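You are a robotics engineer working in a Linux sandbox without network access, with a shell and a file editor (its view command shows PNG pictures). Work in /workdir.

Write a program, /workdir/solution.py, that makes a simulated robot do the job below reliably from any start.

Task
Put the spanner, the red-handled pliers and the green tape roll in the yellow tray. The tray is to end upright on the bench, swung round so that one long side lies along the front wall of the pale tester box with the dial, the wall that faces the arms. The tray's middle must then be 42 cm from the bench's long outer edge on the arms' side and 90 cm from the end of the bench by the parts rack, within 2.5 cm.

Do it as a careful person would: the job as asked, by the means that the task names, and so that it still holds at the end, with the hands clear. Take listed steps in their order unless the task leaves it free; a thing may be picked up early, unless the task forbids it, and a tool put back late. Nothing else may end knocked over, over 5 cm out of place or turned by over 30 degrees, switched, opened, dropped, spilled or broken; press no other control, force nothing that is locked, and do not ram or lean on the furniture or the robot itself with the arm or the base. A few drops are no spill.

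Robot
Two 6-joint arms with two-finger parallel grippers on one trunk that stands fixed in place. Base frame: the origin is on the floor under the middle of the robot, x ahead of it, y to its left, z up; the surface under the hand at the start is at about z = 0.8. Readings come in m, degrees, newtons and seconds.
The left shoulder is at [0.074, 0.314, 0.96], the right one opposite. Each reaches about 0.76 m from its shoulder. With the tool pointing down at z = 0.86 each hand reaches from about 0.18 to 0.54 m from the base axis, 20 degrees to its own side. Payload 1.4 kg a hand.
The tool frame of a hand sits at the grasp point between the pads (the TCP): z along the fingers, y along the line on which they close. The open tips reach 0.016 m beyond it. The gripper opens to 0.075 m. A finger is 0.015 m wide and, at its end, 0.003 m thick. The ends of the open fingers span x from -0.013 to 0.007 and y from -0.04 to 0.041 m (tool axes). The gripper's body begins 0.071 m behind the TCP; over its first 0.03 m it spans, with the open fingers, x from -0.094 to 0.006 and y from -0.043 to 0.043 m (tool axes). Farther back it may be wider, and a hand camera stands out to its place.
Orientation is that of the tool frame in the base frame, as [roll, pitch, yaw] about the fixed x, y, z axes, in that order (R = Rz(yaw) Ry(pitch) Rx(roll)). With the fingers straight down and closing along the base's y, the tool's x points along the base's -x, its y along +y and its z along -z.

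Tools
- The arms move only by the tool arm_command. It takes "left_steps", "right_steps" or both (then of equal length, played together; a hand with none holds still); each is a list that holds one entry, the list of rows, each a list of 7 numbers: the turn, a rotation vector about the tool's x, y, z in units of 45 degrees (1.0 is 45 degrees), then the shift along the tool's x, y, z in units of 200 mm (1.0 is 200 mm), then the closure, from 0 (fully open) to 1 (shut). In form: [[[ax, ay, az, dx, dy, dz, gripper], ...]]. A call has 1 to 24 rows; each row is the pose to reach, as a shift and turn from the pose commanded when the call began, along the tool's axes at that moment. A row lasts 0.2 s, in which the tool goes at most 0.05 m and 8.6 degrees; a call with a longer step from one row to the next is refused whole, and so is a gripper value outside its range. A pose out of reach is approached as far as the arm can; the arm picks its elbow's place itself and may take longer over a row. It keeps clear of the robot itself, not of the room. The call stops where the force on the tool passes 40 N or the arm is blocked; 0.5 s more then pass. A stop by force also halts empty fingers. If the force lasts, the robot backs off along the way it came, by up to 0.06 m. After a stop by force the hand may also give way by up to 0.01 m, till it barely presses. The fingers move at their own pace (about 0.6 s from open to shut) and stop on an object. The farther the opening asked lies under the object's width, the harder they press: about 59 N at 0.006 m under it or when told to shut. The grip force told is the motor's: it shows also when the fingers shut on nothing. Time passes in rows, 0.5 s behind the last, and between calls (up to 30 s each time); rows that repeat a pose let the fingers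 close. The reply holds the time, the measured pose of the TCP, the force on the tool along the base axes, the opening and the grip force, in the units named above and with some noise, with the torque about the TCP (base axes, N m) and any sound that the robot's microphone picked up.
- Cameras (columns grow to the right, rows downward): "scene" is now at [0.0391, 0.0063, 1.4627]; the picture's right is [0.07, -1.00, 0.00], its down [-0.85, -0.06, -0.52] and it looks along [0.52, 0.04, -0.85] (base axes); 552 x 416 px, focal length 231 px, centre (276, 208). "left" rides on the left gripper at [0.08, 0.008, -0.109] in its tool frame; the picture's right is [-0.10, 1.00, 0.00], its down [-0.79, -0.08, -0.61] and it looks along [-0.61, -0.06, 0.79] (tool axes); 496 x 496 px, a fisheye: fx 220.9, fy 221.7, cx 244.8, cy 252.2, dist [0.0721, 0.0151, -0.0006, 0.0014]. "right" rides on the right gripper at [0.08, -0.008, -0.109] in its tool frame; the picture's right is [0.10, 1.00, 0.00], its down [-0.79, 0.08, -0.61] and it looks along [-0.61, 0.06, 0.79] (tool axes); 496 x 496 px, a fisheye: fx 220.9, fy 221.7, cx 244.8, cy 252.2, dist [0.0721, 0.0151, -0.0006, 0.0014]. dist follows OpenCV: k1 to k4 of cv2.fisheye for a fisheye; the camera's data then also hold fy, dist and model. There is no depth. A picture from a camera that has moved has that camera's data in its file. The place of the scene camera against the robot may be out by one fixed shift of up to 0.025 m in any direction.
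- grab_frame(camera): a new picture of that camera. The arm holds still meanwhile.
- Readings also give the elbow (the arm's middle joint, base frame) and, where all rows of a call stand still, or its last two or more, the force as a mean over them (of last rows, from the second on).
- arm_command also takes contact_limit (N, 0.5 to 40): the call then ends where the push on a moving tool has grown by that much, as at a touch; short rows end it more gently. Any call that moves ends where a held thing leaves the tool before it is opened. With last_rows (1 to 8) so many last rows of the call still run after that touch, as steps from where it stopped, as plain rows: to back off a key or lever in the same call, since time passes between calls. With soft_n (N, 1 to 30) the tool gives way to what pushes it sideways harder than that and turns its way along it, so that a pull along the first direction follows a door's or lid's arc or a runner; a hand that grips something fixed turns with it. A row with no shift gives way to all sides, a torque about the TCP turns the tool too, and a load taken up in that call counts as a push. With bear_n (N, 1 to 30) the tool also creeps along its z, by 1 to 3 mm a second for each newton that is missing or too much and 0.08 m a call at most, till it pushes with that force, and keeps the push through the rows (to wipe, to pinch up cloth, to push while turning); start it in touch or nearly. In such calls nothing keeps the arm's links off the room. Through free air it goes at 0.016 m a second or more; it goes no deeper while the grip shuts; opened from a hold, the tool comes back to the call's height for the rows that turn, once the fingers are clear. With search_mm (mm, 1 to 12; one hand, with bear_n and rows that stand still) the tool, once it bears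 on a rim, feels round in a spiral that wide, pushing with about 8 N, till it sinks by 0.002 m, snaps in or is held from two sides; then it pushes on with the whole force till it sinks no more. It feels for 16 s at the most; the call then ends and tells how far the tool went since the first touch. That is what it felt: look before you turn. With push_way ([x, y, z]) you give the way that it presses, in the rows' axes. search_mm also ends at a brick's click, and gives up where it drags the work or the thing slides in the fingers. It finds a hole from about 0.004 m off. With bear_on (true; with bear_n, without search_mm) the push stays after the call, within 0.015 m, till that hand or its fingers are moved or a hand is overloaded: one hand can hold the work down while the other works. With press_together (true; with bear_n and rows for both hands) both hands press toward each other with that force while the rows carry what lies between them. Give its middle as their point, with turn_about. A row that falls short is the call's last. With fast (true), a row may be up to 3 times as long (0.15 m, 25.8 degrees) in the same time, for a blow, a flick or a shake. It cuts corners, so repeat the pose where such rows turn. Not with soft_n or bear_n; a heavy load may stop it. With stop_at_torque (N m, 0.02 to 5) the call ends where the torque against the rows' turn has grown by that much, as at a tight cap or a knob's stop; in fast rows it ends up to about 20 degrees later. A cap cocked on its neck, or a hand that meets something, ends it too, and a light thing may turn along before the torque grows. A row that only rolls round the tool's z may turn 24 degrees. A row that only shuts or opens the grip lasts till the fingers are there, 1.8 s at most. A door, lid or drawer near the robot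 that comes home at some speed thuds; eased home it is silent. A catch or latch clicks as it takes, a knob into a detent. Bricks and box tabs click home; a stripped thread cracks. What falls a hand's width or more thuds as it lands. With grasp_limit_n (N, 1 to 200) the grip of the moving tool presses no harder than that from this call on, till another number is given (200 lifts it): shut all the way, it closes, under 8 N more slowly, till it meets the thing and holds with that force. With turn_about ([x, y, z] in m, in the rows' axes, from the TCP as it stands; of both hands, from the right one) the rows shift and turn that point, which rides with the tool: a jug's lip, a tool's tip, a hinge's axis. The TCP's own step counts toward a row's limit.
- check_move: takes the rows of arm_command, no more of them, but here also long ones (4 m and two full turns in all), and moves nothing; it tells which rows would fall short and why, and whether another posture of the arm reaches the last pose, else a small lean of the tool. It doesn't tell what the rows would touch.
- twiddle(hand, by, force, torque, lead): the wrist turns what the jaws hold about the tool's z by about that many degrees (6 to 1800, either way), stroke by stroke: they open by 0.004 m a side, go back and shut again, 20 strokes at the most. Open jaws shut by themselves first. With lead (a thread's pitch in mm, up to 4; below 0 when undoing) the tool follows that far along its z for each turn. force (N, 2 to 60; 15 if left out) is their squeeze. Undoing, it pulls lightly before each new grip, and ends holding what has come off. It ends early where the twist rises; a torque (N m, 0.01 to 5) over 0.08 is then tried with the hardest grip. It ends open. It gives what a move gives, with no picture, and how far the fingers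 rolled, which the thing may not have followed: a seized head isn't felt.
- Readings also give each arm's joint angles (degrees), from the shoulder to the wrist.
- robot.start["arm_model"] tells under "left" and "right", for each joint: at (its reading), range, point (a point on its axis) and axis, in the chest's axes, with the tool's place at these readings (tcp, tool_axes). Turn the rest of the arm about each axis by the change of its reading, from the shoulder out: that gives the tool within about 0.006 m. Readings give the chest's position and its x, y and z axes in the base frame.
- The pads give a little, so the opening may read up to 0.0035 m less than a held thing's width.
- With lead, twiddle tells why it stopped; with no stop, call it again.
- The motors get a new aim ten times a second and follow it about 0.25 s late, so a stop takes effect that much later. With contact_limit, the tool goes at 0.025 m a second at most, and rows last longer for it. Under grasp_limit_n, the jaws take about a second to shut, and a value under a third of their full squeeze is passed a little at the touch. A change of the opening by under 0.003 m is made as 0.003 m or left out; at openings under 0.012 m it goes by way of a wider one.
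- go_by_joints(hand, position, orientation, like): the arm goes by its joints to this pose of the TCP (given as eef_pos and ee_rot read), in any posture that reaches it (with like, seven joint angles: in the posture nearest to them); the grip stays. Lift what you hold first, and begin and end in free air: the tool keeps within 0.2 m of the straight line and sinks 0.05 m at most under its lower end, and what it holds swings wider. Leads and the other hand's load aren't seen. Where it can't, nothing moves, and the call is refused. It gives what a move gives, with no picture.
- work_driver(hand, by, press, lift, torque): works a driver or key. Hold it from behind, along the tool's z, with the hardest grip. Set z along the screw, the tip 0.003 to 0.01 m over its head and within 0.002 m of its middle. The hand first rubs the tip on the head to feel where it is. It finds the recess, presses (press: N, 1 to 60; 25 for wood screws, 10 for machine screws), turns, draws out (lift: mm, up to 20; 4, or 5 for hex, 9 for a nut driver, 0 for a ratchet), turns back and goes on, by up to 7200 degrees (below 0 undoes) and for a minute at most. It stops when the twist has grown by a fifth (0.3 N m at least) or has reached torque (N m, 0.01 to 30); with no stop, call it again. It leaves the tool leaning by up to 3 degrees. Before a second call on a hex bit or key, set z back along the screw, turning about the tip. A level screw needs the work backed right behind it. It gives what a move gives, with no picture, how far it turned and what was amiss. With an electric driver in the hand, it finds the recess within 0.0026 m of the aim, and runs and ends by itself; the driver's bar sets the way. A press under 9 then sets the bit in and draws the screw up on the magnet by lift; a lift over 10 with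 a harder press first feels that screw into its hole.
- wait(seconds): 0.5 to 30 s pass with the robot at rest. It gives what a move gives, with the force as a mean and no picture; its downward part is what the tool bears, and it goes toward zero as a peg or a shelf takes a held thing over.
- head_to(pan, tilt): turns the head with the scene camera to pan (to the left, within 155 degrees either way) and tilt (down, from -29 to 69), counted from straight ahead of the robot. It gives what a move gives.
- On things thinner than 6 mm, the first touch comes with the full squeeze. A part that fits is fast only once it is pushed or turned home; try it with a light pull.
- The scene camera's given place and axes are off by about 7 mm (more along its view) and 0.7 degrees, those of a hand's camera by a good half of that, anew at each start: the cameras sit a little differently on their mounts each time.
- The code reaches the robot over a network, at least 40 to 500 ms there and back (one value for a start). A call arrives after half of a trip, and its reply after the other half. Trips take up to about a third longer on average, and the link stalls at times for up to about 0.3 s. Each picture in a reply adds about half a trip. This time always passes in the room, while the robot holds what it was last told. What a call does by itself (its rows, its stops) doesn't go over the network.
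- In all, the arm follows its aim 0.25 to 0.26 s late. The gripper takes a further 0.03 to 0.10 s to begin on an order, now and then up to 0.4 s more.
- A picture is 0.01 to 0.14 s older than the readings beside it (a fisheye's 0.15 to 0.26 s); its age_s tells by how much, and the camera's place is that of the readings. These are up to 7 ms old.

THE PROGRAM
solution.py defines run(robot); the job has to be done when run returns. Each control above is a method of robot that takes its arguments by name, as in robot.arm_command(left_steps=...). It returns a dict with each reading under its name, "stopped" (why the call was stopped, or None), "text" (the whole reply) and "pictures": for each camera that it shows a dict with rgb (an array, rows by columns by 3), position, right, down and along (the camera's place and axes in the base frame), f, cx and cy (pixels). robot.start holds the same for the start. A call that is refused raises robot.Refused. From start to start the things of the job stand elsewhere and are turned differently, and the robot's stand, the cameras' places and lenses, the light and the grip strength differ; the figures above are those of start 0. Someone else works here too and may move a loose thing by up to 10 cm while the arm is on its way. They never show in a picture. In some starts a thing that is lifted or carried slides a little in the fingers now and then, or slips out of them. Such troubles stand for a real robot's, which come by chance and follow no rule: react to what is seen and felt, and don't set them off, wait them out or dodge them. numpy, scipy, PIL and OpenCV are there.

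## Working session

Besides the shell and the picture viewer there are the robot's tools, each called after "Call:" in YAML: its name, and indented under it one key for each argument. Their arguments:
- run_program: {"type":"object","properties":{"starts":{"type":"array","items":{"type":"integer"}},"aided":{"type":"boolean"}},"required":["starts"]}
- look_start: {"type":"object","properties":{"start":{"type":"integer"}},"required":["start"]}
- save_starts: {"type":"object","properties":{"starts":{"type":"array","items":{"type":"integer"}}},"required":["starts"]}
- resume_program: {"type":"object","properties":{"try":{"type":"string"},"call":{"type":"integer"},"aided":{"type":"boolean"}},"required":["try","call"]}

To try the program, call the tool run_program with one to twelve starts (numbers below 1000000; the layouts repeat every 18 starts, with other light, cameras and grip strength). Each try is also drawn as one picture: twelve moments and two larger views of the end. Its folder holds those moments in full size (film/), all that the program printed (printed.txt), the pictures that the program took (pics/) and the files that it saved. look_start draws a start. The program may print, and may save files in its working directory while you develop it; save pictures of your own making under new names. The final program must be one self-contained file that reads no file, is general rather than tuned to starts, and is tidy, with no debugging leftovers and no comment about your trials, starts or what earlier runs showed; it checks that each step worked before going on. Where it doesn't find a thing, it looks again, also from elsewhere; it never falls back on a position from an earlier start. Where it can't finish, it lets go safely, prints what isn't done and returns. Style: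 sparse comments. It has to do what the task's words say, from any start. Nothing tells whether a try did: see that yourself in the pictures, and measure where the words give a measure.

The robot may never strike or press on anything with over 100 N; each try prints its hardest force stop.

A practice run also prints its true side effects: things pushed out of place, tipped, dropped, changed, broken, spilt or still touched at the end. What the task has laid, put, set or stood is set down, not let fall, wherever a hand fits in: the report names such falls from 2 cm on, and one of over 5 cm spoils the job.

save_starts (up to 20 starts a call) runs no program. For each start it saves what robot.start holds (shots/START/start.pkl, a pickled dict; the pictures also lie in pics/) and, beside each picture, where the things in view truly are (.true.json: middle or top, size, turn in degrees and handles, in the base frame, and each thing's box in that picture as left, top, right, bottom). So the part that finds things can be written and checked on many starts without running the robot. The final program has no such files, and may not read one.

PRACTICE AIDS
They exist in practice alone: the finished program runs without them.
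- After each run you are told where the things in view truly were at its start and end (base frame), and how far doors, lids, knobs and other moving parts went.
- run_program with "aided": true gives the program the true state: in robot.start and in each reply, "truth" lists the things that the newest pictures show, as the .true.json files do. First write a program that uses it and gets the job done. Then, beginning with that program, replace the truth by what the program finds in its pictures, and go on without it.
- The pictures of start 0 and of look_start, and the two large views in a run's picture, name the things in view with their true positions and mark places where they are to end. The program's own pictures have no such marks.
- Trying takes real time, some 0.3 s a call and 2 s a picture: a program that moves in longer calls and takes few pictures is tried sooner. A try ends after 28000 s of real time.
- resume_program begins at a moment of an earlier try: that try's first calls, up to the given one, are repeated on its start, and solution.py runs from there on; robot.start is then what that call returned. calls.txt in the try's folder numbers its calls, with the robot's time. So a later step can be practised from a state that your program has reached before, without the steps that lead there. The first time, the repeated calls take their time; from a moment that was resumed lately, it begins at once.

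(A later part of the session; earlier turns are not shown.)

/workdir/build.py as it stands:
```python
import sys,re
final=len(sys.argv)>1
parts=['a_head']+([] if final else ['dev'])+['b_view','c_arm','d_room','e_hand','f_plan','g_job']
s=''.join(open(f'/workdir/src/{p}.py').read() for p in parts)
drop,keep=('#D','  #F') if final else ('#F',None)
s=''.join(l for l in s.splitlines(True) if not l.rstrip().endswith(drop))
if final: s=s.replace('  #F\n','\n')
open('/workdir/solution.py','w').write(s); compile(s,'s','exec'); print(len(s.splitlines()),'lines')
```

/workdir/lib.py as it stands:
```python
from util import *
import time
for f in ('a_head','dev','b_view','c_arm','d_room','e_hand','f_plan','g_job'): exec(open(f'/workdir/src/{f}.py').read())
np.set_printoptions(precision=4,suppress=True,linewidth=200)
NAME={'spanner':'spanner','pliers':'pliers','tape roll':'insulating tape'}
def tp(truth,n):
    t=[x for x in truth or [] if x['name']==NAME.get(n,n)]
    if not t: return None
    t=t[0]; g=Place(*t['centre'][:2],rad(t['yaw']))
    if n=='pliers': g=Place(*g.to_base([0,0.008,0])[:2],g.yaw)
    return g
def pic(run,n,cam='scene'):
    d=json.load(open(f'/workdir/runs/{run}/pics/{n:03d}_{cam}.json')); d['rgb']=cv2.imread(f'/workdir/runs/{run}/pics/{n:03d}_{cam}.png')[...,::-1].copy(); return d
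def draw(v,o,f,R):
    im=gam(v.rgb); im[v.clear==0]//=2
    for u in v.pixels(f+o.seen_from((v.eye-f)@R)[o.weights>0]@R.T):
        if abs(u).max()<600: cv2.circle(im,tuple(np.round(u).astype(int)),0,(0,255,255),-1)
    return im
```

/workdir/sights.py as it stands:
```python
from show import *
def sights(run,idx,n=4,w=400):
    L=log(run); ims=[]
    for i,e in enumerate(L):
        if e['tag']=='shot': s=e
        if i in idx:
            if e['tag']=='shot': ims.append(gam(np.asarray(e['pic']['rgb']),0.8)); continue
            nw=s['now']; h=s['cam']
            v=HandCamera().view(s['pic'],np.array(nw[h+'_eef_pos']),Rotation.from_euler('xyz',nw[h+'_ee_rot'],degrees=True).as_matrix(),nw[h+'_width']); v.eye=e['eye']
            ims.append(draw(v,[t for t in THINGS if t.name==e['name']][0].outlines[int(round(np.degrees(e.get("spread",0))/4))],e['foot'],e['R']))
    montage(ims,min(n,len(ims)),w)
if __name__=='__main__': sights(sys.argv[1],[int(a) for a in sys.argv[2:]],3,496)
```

Call:
run_program:
  starts: [102,81,91,80]
  aided: true

```text
start 102: the program ran to its end; ended at 212 s after 66 calls; force stops 0; side effects: none; picture: runs/026_start102/film.png
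truly, at the start (base frame, m): spanner middle [0.335, 0.332, 0.804], turned 2.0 degrees; parts tray middle [0.47, -0.03, 0.845], turned -65.0 degrees; pliers middle [0.421, 0.244, 0.808], turned -5.0 degrees; insulating tape middle [0.408, -0.266, 0.809], turned 177.0 degrees; bench end top [0.82, 0.22, 0.8], turned -90.0 degrees; long bolt middle [0.368, -0.397, 0.893], turned -86.0 degrees; long bolt middle [0.275, -0.404, 0.893], turned -86.0 degrees; tub at the bench end middle [0.54, -0.27, 0.821], turned -90.0 degrees; finished motor middle [0.325, -0.447, 0.875], turned -86.0 degrees; motor cover middle [0.325, -0.447, 0.996], turned -86.0 degrees; long bolt middle [0.573, 0.247, 0.898], turned -90.0 degrees; pump cord middle [0.475, -0.452, 1.021]; long bolt middle [0.573, 0.153, 0.898], turned -90.0 degrees; open motor middle [0.62, 0.38, 0.875], turned -90.0 degrees; waiting motor middle [0.62, 0.2, 0.875], turned -90.0 degrees; motor cover middle [0.62, 0.2, 0.996], turned -90.0 degrees
truly, at the end (base frame, m): spanner middle [0.335, 0.332, 0.804], turned 2.0 degrees; parts tray middle [0.47, -0.03, 0.845], turned -65.0 degrees; pliers middle [0.421, 0.244, 0.808], turned -5.0 degrees; insulating tape middle [0.408, -0.266, 0.809], turned 177.0 degrees; bench end top [0.82, 0.22, 0.8], turned -90.0 degrees; long bolt middle [0.282, -0.497, 0.893], turned -86.0 degrees; long bolt middle [0.27, -0.538, 0.893], turned -82.0 degrees; long bolt middle [0.275, -0.404, 0.893], turned -86.0 degrees; motor cover middle [0.325, -0.447, 0.996], turned -86.0 degrees; finished motor middle [0.325, -0.447, 0.875], turned -86.0 degrees; motor cover middle [0.323, -0.578, 0.996], turned -82.0 degrees; finished motor middle [0.323, -0.578, 0.875], turned -82.0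 degrees; long bolt middle [0.283, -0.631, 0.893], turned -82.0 degrees; long bolt middle [0.368, -0.397, 0.893], turned -86.0 degrees; long bolt middle [0.271, -0.654, 0.893], turned -93.0 degrees; motor cover middle [0.315, -0.703, 0.996], turned -93.0 degrees
Setback: the hand camera does not show the spanner.
Setback: no sight of the spanner.
Setback: the hand camera does not show the spanner.
Setback: no sight of the spanner.
Setback: the hand camera does not show the spanner.
Setback: the hand camera does not show the spanner.

start 81: the program ran to its end; ended at 378 s after 135 calls; force stops 0; side effects: spanner on the floor; picture: runs/026_start81/film.png
truly, at the start (base frame, m): spanner middle [0.348, 0.372, 0.804], turned 17.0 degrees; parts tray middle [0.47, -0.03, 0.845], turned -65.0 degrees; pliers middle [0.383, 0.214, 0.808], turned -176.0 degrees; insulating tape middle [0.29, -0.288, 0.809], turned 82.0 degrees; bench end top [0.82, 0.22, 0.8], turned -90.0 degrees; long bolt middle [0.368, -0.397, 0.893], turned -86.0 degrees; long bolt middle [0.275, -0.404, 0.893], turned -86.0 degrees; tub at the bench end middle [0.54, -0.27, 0.821], turned -90.0 degrees; finished motor middle [0.325, -0.447, 0.875], turned -86.0 degrees; motor cover middle [0.325, -0.447, 0.996], turned -86.0 degrees; long bolt middle [0.573, 0.247, 0.898], turned -90.0 degrees; pump cord middle [0.475, -0.452, 1.021]; long bolt middle [0.573, 0.153, 0.898], turned -90.0 degrees; open motor middle [0.62, 0.38, 0.875], turned -90.0 degrees; waiting motor middle [0.62, 0.2, 0.875], turned -90.0 degrees; motor cover middle [0.62, 0.2, 0.996], turned -90.0 degrees
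truly, at the end (base frame, m): spanner middle [0.077, 0.726, 0.004], turned 65.0 degrees; parts tray middle [0.47, -0.03, 0.845], turned -65.0 degrees; pliers middle [0.383, 0.214, 0.808], turned -176.0 degrees; insulating tape middle [0.29, -0.288, 0.809], turned 82.0 degrees; bench end top [0.82, 0.22, 0.8], turned -90.0 degrees; long bolt middle [0.275, -0.404, 0.893], turned -86.0 degrees; long bolt middle [0.282, -0.497, 0.893], turned -86.0 degrees; finished motor middle [0.325, -0.447, 0.875], turned -86.0 degrees; long bolt middle [0.27, -0.538, 0.893], turned -82.0 degrees; motor cover middle [0.325, -0.447, 0.996], turned -86.0 degrees; long bolt middle [0.368, -0.397, 0.893], turned -86.0 degrees; long bolt middle [0.363, -0.525, 0.893], turned -82.0 degrees; finished motor middle [0.323, -0.578, 0.875], turned -82.0 degrees; motor cover middle [0.323, -0.578, 0.996], turned -82.0 degrees; long bolt middle [0.283, -0.631, 0.893], turned -82.0 degrees; pump cord middle [0.475, -0.452, 1.021]
Setback: the hand camera does not show the spanner.
Setback: the hand camera does not show the spanner.
Setback: no sight of the spanner.
Setback: the hand camera does not show the spanner.
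Setback: no sight of the spanner.
Setback: the hand camera does not show the spanner.

start 91: the program ran to its end; ended at 552 s after 214 calls; force stops 0; side effects: none; picture: runs/026_start91/film.png
truly, at the start (base frame, m): spanner middle [0.401, 0.405, 0.804], turned 175.0 degrees; parts tray middle [0.52, 0.02, 0.845], turned -65.0 degrees; pliers middle [0.373, 0.254, 0.808], turned 14.0 degrees; insulating tape middle [0.476, -0.227, 0.809], turned -149.0 degrees; bench end top [0.87, 0.27, 0.8], turned -90.0 degrees; long bolt middle [0.418, -0.347, 0.893], turned -86.0 degrees; tub at the bench end middle [0.59, -0.22, 0.821], turned -90.0 degrees; finished motor middle [0.375, -0.397, 0.875], turned -86.0 degrees; long bolt middle [0.425, -0.44, 0.893], turned -86.0 degrees; pump cord middle [0.525, -0.402, 1.021]; long bolt middle [0.325, -0.354, 0.893], turned -86.0 degrees; motor cover middle [0.375, -0.397, 0.996], turned -86.0 degrees; long bolt middle [0.32, -0.488, 0.893], turned -82.0 degrees; finished motor middle [0.373, -0.528, 0.875], turned -82.0 degrees; pump cord middle [0.554, -0.567, 0.987]; screw tub middle [0.611, -0.558, 0.817], turned -90.0 degrees
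truly, at the end (base frame, m): spanner middle [0.357, 0.424, 0.804], turned -50.0 degrees; parts tray middle [0.52, 0.02, 0.845], turned -65.0 degrees; pliers middle [0.373, 0.254, 0.808], turned 14.0 degrees; insulating tape middle [0.476, -0.227, 0.809], turned -149.0 degrees; bench end top [0.87, 0.27, 0.8], turned -90.0 degrees; motor cover middle [0.375, -0.397, 0.996], turned -86.0 degrees; long bolt middle [0.325, -0.354, 0.893], turned -86.0 degrees; long bolt middle [0.332, -0.447, 0.893], turned -86.0 degrees; long bolt middle [0.32, -0.488, 0.893], turned -82.0 degrees; motor cover middle [0.373, -0.528, 0.996], turned -82.0 degrees; finished motor middle [0.375, -0.397, 0.875], turned -86.0 degrees; long bolt middle [0.333, -0.581, 0.893], turned -82.0 degrees; long bolt middle [0.623, 0.297, 0.898], turned -90.0 degrees; long bolt middle [0.321, -0.604, 0.893], turned -93.0 degrees; long bolt middle [0.418, -0.347, 0.893], turned -86.0 degrees; finished motor middle [0.373, -0.528, 0.875], turned -82.0 degrees
Setback: the hand camera does not show the spanner.
Setback: the hand camera does not show the spanner.
Setback: the hand camera does not show the spanner.

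start 80: the program ran to its end; ended at 530 s after 222 calls; force stops 0; side effects: none; picture: runs/026_start80/film.png
truly, at the start (base frame, m): spanner middle [0.397, 0.447, 0.804], turned 113.0 degrees; parts tray middle [0.52, 0.02, 0.845], turned -65.0 degrees; pliers middle [0.432, 0.271, 0.808], turned 148.0 degrees; insulating tape middle [0.342, -0.265, 0.809], turned -101.0 degrees; bench end top [0.87, 0.27, 0.8], turned -90.0 degrees; long bolt middle [0.418, -0.347, 0.893], turned -86.0 degrees; tub at the bench end middle [0.59, -0.22, 0.821], turned -90.0 degrees; finished motor middle [0.375, -0.397, 0.875], turned -86.0 degrees; pump cord middle [0.525, -0.402, 1.021]; motor cover middle [0.375, -0.397, 0.996], turned -86.0 degrees; long bolt middle [0.325, -0.354, 0.893], turned -86.0 degrees; long bolt middle [0.623, 0.297, 0.898], turned -90.0 degrees; long bolt middle [0.623, 0.203, 0.898], turned -90.0 degrees; finished motor middle [0.373, -0.528, 0.875], turned -82.0 degrees; motor cover middle [0.373, -0.528, 0.996], turned -82.0 degrees; waiting motor middle [0.67, 0.25, 0.875], turned -90.0 degrees
truly, at the end (base frame, m): spanner middle [0.366, 0.424, 0.804], turned -54.0 degrees; parts tray middle [0.52, 0.02, 0.845], turned -65.0 degrees; pliers middle [0.432, 0.271, 0.808], turned 148.0 degrees; insulating tape middle [0.342, -0.265, 0.809], turned -101.0 degrees; bench end top [0.87, 0.27, 0.8], turned -90.0 degrees; motor cover middle [0.375, -0.397, 0.996], turned -86.0 degrees; long bolt middle [0.32, -0.488, 0.893], turned -82.0 degrees; long bolt middle [0.332, -0.447, 0.893], turned -86.0 degrees; motor cover middle [0.373, -0.528, 0.996], turned -82.0 degrees; long bolt middle [0.325, -0.354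, 0.893], turned -86.0 degrees; long bolt middle [0.623, 0.297, 0.898], turned -90.0 degrees; long bolt middle [0.333, -0.581, 0.893], turned -82.0 degrees; long bolt middle [0.321, -0.604, 0.893], turned -93.0 degrees; finished motor middle [0.375, -0.397, 0.875], turned -86.0 degrees; open motor middle [0.67, 0.43, 0.875], turned -90.0 degrees; long bolt middle [0.413, -0.475, 0.893], turned -82.0 degrees
Setback: the hand camera does not show the spanner.
Setback: the hand camera does not show the spanner.
Setback: a move was stopped: stopped in row 5 (left hand): the held thing left the tool; the commanded pose is now the measured one.
```

```bash
cd /workdir && python3 build.py; python3 show.py 026_start102 20 999 q | grep -v "shift\|^[0-9]* tray" | cut -c1-100; echo; python3 show.py 026_start81 20 999 q | grep -v "shift\|^[0-9]* tray\|e0.1[24]" | cut -c1-100 | sed -n 1,32p; python3 sights.py 026_start102 $(python3 show.py 026_start102 20 999 q | grep sight | grep "e0.03" | cut -d' ' -f1 | head -6)
```

```text
1262 lines
22 scene spanner [0.220 -0.448] -92 s0.49
23 GRASP right [0.217 -0.479 0.817] (-92 0 14) c20.8
28 sight#5 spanner [0.247 -0.449 0.795] -96 s0.46 q0.24 e0.03 true [0.335 0.332] 2
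29 sight#5 spanner [0.246 -0.543 0.803] 98 s0.49 q0.29 e0.14 true [0.335 0.332] 2
30 trouble text=the hand camera does not show the spanner
35 scene spanner [0.222 -0.432] 88 s0.44
38 sight#7 spanner [0.456 0.251 0.792] 1 s0.30 q0.25 e0.03 true [0.335 0.332] 2
39 sight#7 spanner [0.646 0.468 0.793] -161 s0.46 q0.55 e0.26 true [0.335 0.332] 2
42 sight#8 spanner [0.426 0.462 0.816] 7 s0.21 q0.00 e0.03 true [0.335 0.332] 2
43 sight#8 spanner [0.278 0.760 0.801] -92 s0.47 q0.36 e0.26 true [0.335 0.332] 2
48 sight#9 spanner [0.467 -0.189 0.792] 19 s0.11 q0.07 e0.03 true [0.335 0.332] 2
49 sight#9 spanner [0.329 -0.083 0.812] -90 s0.40 q0.32 e0.26 true [0.335 0.332] 2
50 trouble text=no sight of the spanner
55 scene spanner [0.220 -0.526] 92 s0.53
56 GRASP right [0.218 -0.518 0.818] (-88 24 14) c22.4
61 sight#11 spanner [0.209 -0.505 0.799] 82 s0.35 q0.21 e0.03 true [0.335 0.332] 2
62 sight#11 spanner [0.247 -0.508 0.812] -97 s0.53 q0.29 e0.14 true [0.335 0.332] 2
63 trouble text=the hand camera does not show the spanner
68 scene spanner [0.220 -0.526] 92 s0.54
71 sight#13 spanner [0.453 0.251 0.792] 2 s0.27 q0.24 e0.03 true [0.335 0.332] 2
72 sight#13 spanner [0.644 0.463 0.800] 22 s0.46 q0.53 e0.26 true [0.335 0.332] 2
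75 sight#14 spanner [0.425 0.466 0.816] 3 s0.21 q0.00 e0.03 true [0.335 0.332] 2
76 sight#14 spanner [0.277 0.754 0.805] -92 s0.48 q0.35 e0.26 true [0.335 0.332] 2
81 sight#15 spanner [0.461 -0.197 0.816] 8 s0.17 q0.07 e0.03 true [0.335 0.332] 2
82 sight#15 spanner [0.328 -0.075 0.792] -90 s0.40 q0.32 e0.26 true [0.335 0.332] 2
83 trouble text=no sight of the spanner
88 scene spanner [0.220 -0.526] 92 s0.47
89 GRASP right [0.219 -0.533 0.817] (-88 40 14) c32.7
94 sight#17 spanner [0.215 -0.566 0.800] 86 s0.42 q0.32 e0.03 true [0.335 0.332] 2
95 sight#17 spanner [0.211 -0.612 0.802] -94 s0.60 q0.50 e0.14 true [0.335 0.332] 2
96 trouble text=the hand camera does not show the spanner
100 scene spanner [0.220 -0.460] -92 s0.44
101 GRASP right [0.217 -0.488 0.818] (-92 16 14) c28.0
106 sight#19 spanner [0.208 -0.476 0.794] -87 s0.29 q0.26 e0.03 true [0.335 0.332] 2
107 sight#19 spanner [0.250 -0.513 0.796] 96 s0.49 q0.36 e0.14 true [0.335 0.332] 2
108 trouble text=the hand camera does not show the spanner

22 scene spanner [0.350 0.380] 16 s0.63
23 GRASP left [0.349 0.380 0.817] (16 8 0) c0.3
28 sight#5 spanner [0.345 0.359 0.789] 17 s0.64 q0.86 e0.03 true [0.348 0.372] 17
34 sight#6 spanner [0.341 0.364 0.792] 16 s0.58 q0.60 e0.03 true [0.348 0.372] 17
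38 sight#7 spanner [0.341 0.365 0.792] 17 s0.57 q0.60 e0.03 true [0.348 0.372] 17
48 lay target=(0.095, 0.42, 88) edge=0.22306163414047342
60 scene spanner [0.222 -0.474] -92 s0.41
61 GRASP right [0.222 -0.444 0.819] (88 -10 -7) c20.9
67 sight#10 spanner [0.228 -0.441 0.799] -100 s0.30 q0.18 e0.03 true [0.320 0.436] 88
69 trouble text=the hand camera does not show the spanner
75 scene spanner [0.222 -0.474] -92 s0.42
78 sight#12 spanner [0.418 0.254 0.817] -11 s0.27 q0.00 e0.03 true [0.320 0.436] 88
79 sight#12 spanner [0.304 0.437 0.788] 88 s0.59 q0.79 e0.26 true [0.320 0.436] 88
80 GRASP left [0.304 0.436 0.817] (88 8 0) c0.8
85 sight#13 spanner [0.320 0.422 0.788] 89 s0.76 q0.94 e0.03 true [0.320 0.436] 88
91 sight#14 spanner [0.323 0.431 0.790] 88 s0.53 q0.82 e0.03 true [0.320 0.436] 88
94 sight#15 spanner [0.323 0.432 0.790] 89 s0.50 q0.82 e0.03 true [0.320 0.436] 88
102 lay target=(0.035, 0.38, 92) edge=0.22306163414047342
112 228s l n3 [0.246 0.379 0.815] (91 8 3) w0.0283 F[-1, 1, 6]   heard: thud, thud
117 scene spanner [0.222 -0.474] -92 s0.41
118 GRASP right [0.220 -0.457 0.817] (-92 0 14) c22.9
123 sight#18 spanner [0.207 -0.475 0.817] -87 s0.25 q0.26 e0.03 true [0.077 0.726] 65
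125 trouble text=the hand camera does not show the spanner
130 scene spanner [0.222 -0.474] -92 s0.41
133 sight#20 spanner [0.421 0.255 0.816] -10 s0.26 q0.00 e0.03 true [0.077 0.726] 65
134 sight#20 spanner [0.326 0.120 0.790] 90 s0.46 q0.50 e0.26 true [0.077 0.726] 65
137 sight#21 spanner [0.431 0.475 0.812] -2 s0.17 q0.00 e0.03 true [0.077 0.726] 65
138 sight#21 spanner [0.277 0.701 0.817] -90 s0.46 q0.34 e0.26 true [0.077 0.726] 65
143 sight#22 spanner [0.465 -0.197 0.812] 1 s0.17 q0.00 e0.03 true [0.077 0.726] 65
144 sight#22 spanner [0.334 -0.150 0.801] 90 s0.39 q0.33 e0.26 true [0.077 0.726] 65
145 trouble text=no sight of the spanner
150 scene spanner [0.222 -0.474] -92 s0.42
```

View /workdir/v/a.png

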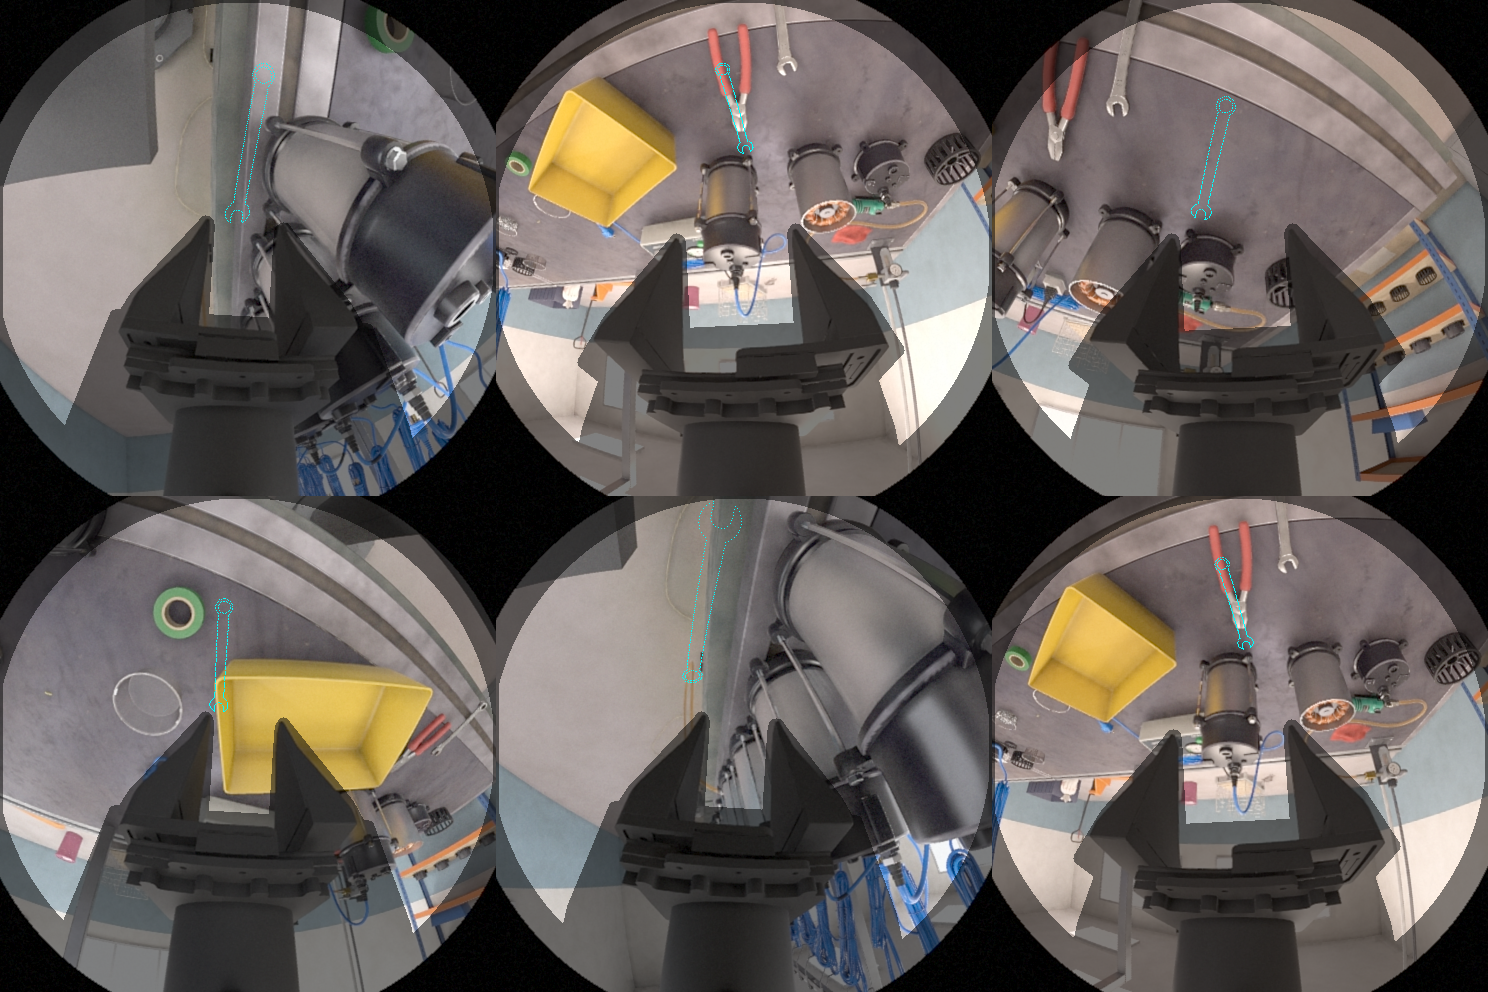

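```bash
cd /workdir && for r in 91 80; do python3 show.py 026_start$r 20 999 q | grep "sight\|scene sp\|lay\|trouble" | grep -v "e0.12" | sed 's/spanner //; s/trouble text=//; s/ edge=.*//' | cut -c1-84; echo; done | awk 'length>0' | grep -v "q0.[789][0-9] e0.03\|q1.00"
```

```text
22 scene [0.402 0.404] 176 s0.64
42 lay target=(0.095, 0.42, 88)
54 scene [0.270 0.004] -84 s0.34
61 sight#9 [0.268 -0.009 0.806] -91 s0.32 q0.34 e0.03 true [0.372 0.417] -89
62 sight#9 [0.313 0.034 0.813] -92 s0.43 q0.35 e0.14 true [0.372 0.417] -89
63 the hand camera does not show the spanner
68 scene [0.354 0.064] 84 s0.34
75 sight#11 [0.365 0.044 0.814] 88 s0.41 q0.32 e0.03 true [0.372 0.417] -89
76 sight#11 [0.248 0.056 0.798] 34 s0.38 q0.35 e0.14 true [0.372 0.417] -89
77 the hand camera does not show the spanner
82 scene [0.356 0.068] 84 s0.35
85 sight#13 [0.479 0.278 0.791] 10 s0.25 q0.24 e0.03 true [0.372 0.417] -89
86 sight#13 [0.380 0.421 0.805] -91 s0.70 q0.94 e0.26 true [0.372 0.417] -89
105 lay target=(0.035, 0.38, 92)
117 scene [0.312 0.374] 92 s0.47
124 sight#18 [0.312 0.380 0.801] -87 s0.74 q0.90 e0.14 true [0.314 0.375] -85
137 sight#21 [0.326 0.412 0.814] -92 s0.38 q0.28 e0.03 true [0.361 0.411] -87
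138 sight#21 [0.359 0.413 0.797] -88 s0.40 q0.35 e0.14 true [0.361 0.411] -87
139 the hand camera does not show the spanner
144 scene [0.360 0.410] -88 s0.47
163 lay target=(0.06, 0.45, 65)
176 scene [0.336 0.442] -112 s0.63
196 lay target=(0.062, 0.36, 90)
207 scene [0.340 0.356] -88 s0.69
228 lay target=(0.075, 0.42, 125)
241 scene [0.346 0.416] 124 s0.49
249 sight#35 [0.354 0.421 0.795] -53 s0.78 q0.92 e0.14 true [0.352 0.421] -51
22 scene [0.404 0.450] 112 s0.56
41 lay target=(0.095, 0.42, 88)
54 scene [0.310 0.656] 84 s0.38
60 sight#9 [0.312 0.700 0.793] 90 s0.33 q0.33 e0.03 true [0.382 0.418] 89
61 sight#9 [0.390 0.564 0.792] 89 s0.46 q0.42 e0.14 true [0.382 0.418] 89
62 the hand camera does not show the spanner
67 scene [0.310 0.654] 84 s0.37
70 sight#11 [0.436 0.249 0.800] -13 s0.13 q0.09 e0.03 true [0.382 0.418] 89
71 sight#11 [0.382 0.422 0.791] 88 s0.73 q0.91 e0.26 true [0.382 0.418] 89
90 lay target=(0.035, 0.38, 92)
102 scene [0.310 0.666] 84 s0.37
108 sight#16 [0.312 0.653 0.793] 90 s0.32 q0.33 e0.03 true [0.321 0.378] 93
109 sight#16 [0.327 0.776 0.804] 89 s0.38 q0.33 e0.14 true [0.321 0.378] 93
110 the hand camera does not show the spanner
114 scene [0.308 0.650] 84 s0.38
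117 sight#18 [0.478 0.271 0.804] -9 s0.20 q0.14 e0.03 true [0.321 0.378] 93
118 sight#18 [0.384 0.180 0.805] -90 s0.46 q0.41 e0.26 true [0.321 0.378] 93
121 sight#19 [0.458 0.527 0.804] 9 s0.15 q0.00 e0.03 true [0.321 0.378] 93
122 sight#19 [0.321 0.375 0.794] 92 s0.68 q0.83 e0.26 true [0.321 0.378] 93
128 sight#20 [0.311 0.393 0.808] 91 s0.52 q0.60 e0.03 true [0.321 0.378] 93
129 sight#20 [0.312 0.368 0.813] -90 s0.49 q0.64 e0.14 true [0.321 0.378] 93
137 sight#22 [0.310 0.395 0.810] -89 s0.53 q0.55 e0.03 true [0.321 0.378] 93
138 sight#22 [0.320 0.381 0.792] 93 s0.55 q0.91 e0.14 true [0.321 0.378] 93
160 lay target=(0.06, 0.45, 65)
172 scene [0.350 0.456] 64 s0.50
190 a move was stopped: stopped in row 5 (left hand): the held thing left the tool; 
196 scene [0.334 0.452] 60 s0.71
215 lay target=(0.062, 0.36, 90)
226 scene [0.352 0.360] 92 s0.55
245 lay target=(0.075, 0.42, 125)
259 scene [0.374 0.432] -56 s0.48
```

```bash
cd /workdir && ls && wc -l src/* && cat build.py ed.py
```

```text
build.py
ed.py
kin.py
lib.py
pics
runs
scan.py
shots
show.py
sights.py
solution.py
src
src_ctx2
src_ctx3
src_ctx4
start0
t1.py
t10.py
t11.py
t12.py
t13.py
t14.py
t15.py
t16.py
t17.py
t2.py
t20.py
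t21.py
t22.py
t23.py
t24.py
t25.py
t26.py
t27.py
t28.py
t29.py
t3.py
t30.py
t31.py
t32.py
t33.py
t34.py
t35.py
t36.py
t4.py
t5.py
t6.py
t7.py
t8.py
t9.py
util.py
v
   82 src/a_head.py
  267 src/b_view.py
  126 src/c_arm.py
  192 src/d_room.py
    9 src/dev.py
   51 src/e_hand.py
  151 src/f_plan.py
  385 src/g_job.py
  123 src/kin0.py
   14 src/x2.py
   33 src/x_rail.py
   47 src/x_tray1.py
 1480 total
import sys,re
final=len(sys.argv)>1
parts=['a_head']+([] if final else ['dev'])+['b_view','c_arm','d_room','e_hand','f_plan','g_job']
s=''.join(open(f'/workdir/src/{p}.py').read() for p in parts)
drop,keep=('#D','  #F') if final else ('#F',None)
s=''.join(l for l in s.splitlines(True) if not l.rstrip().endswith(drop))
if final: s=s.replace('  #F\n','\n')
open('/workdir/solution.py','w').write(s); compile(s,'s','exec'); print(len(s.splitlines()),'lines')
def sub(f,a,b,n=1):
    f='/workdir/src/'+f+'.py'; s=open(f).read(); assert s.count(a)==n,(f,a,s.count(a)); open(f,'w').write(s.replace(a,b))
```

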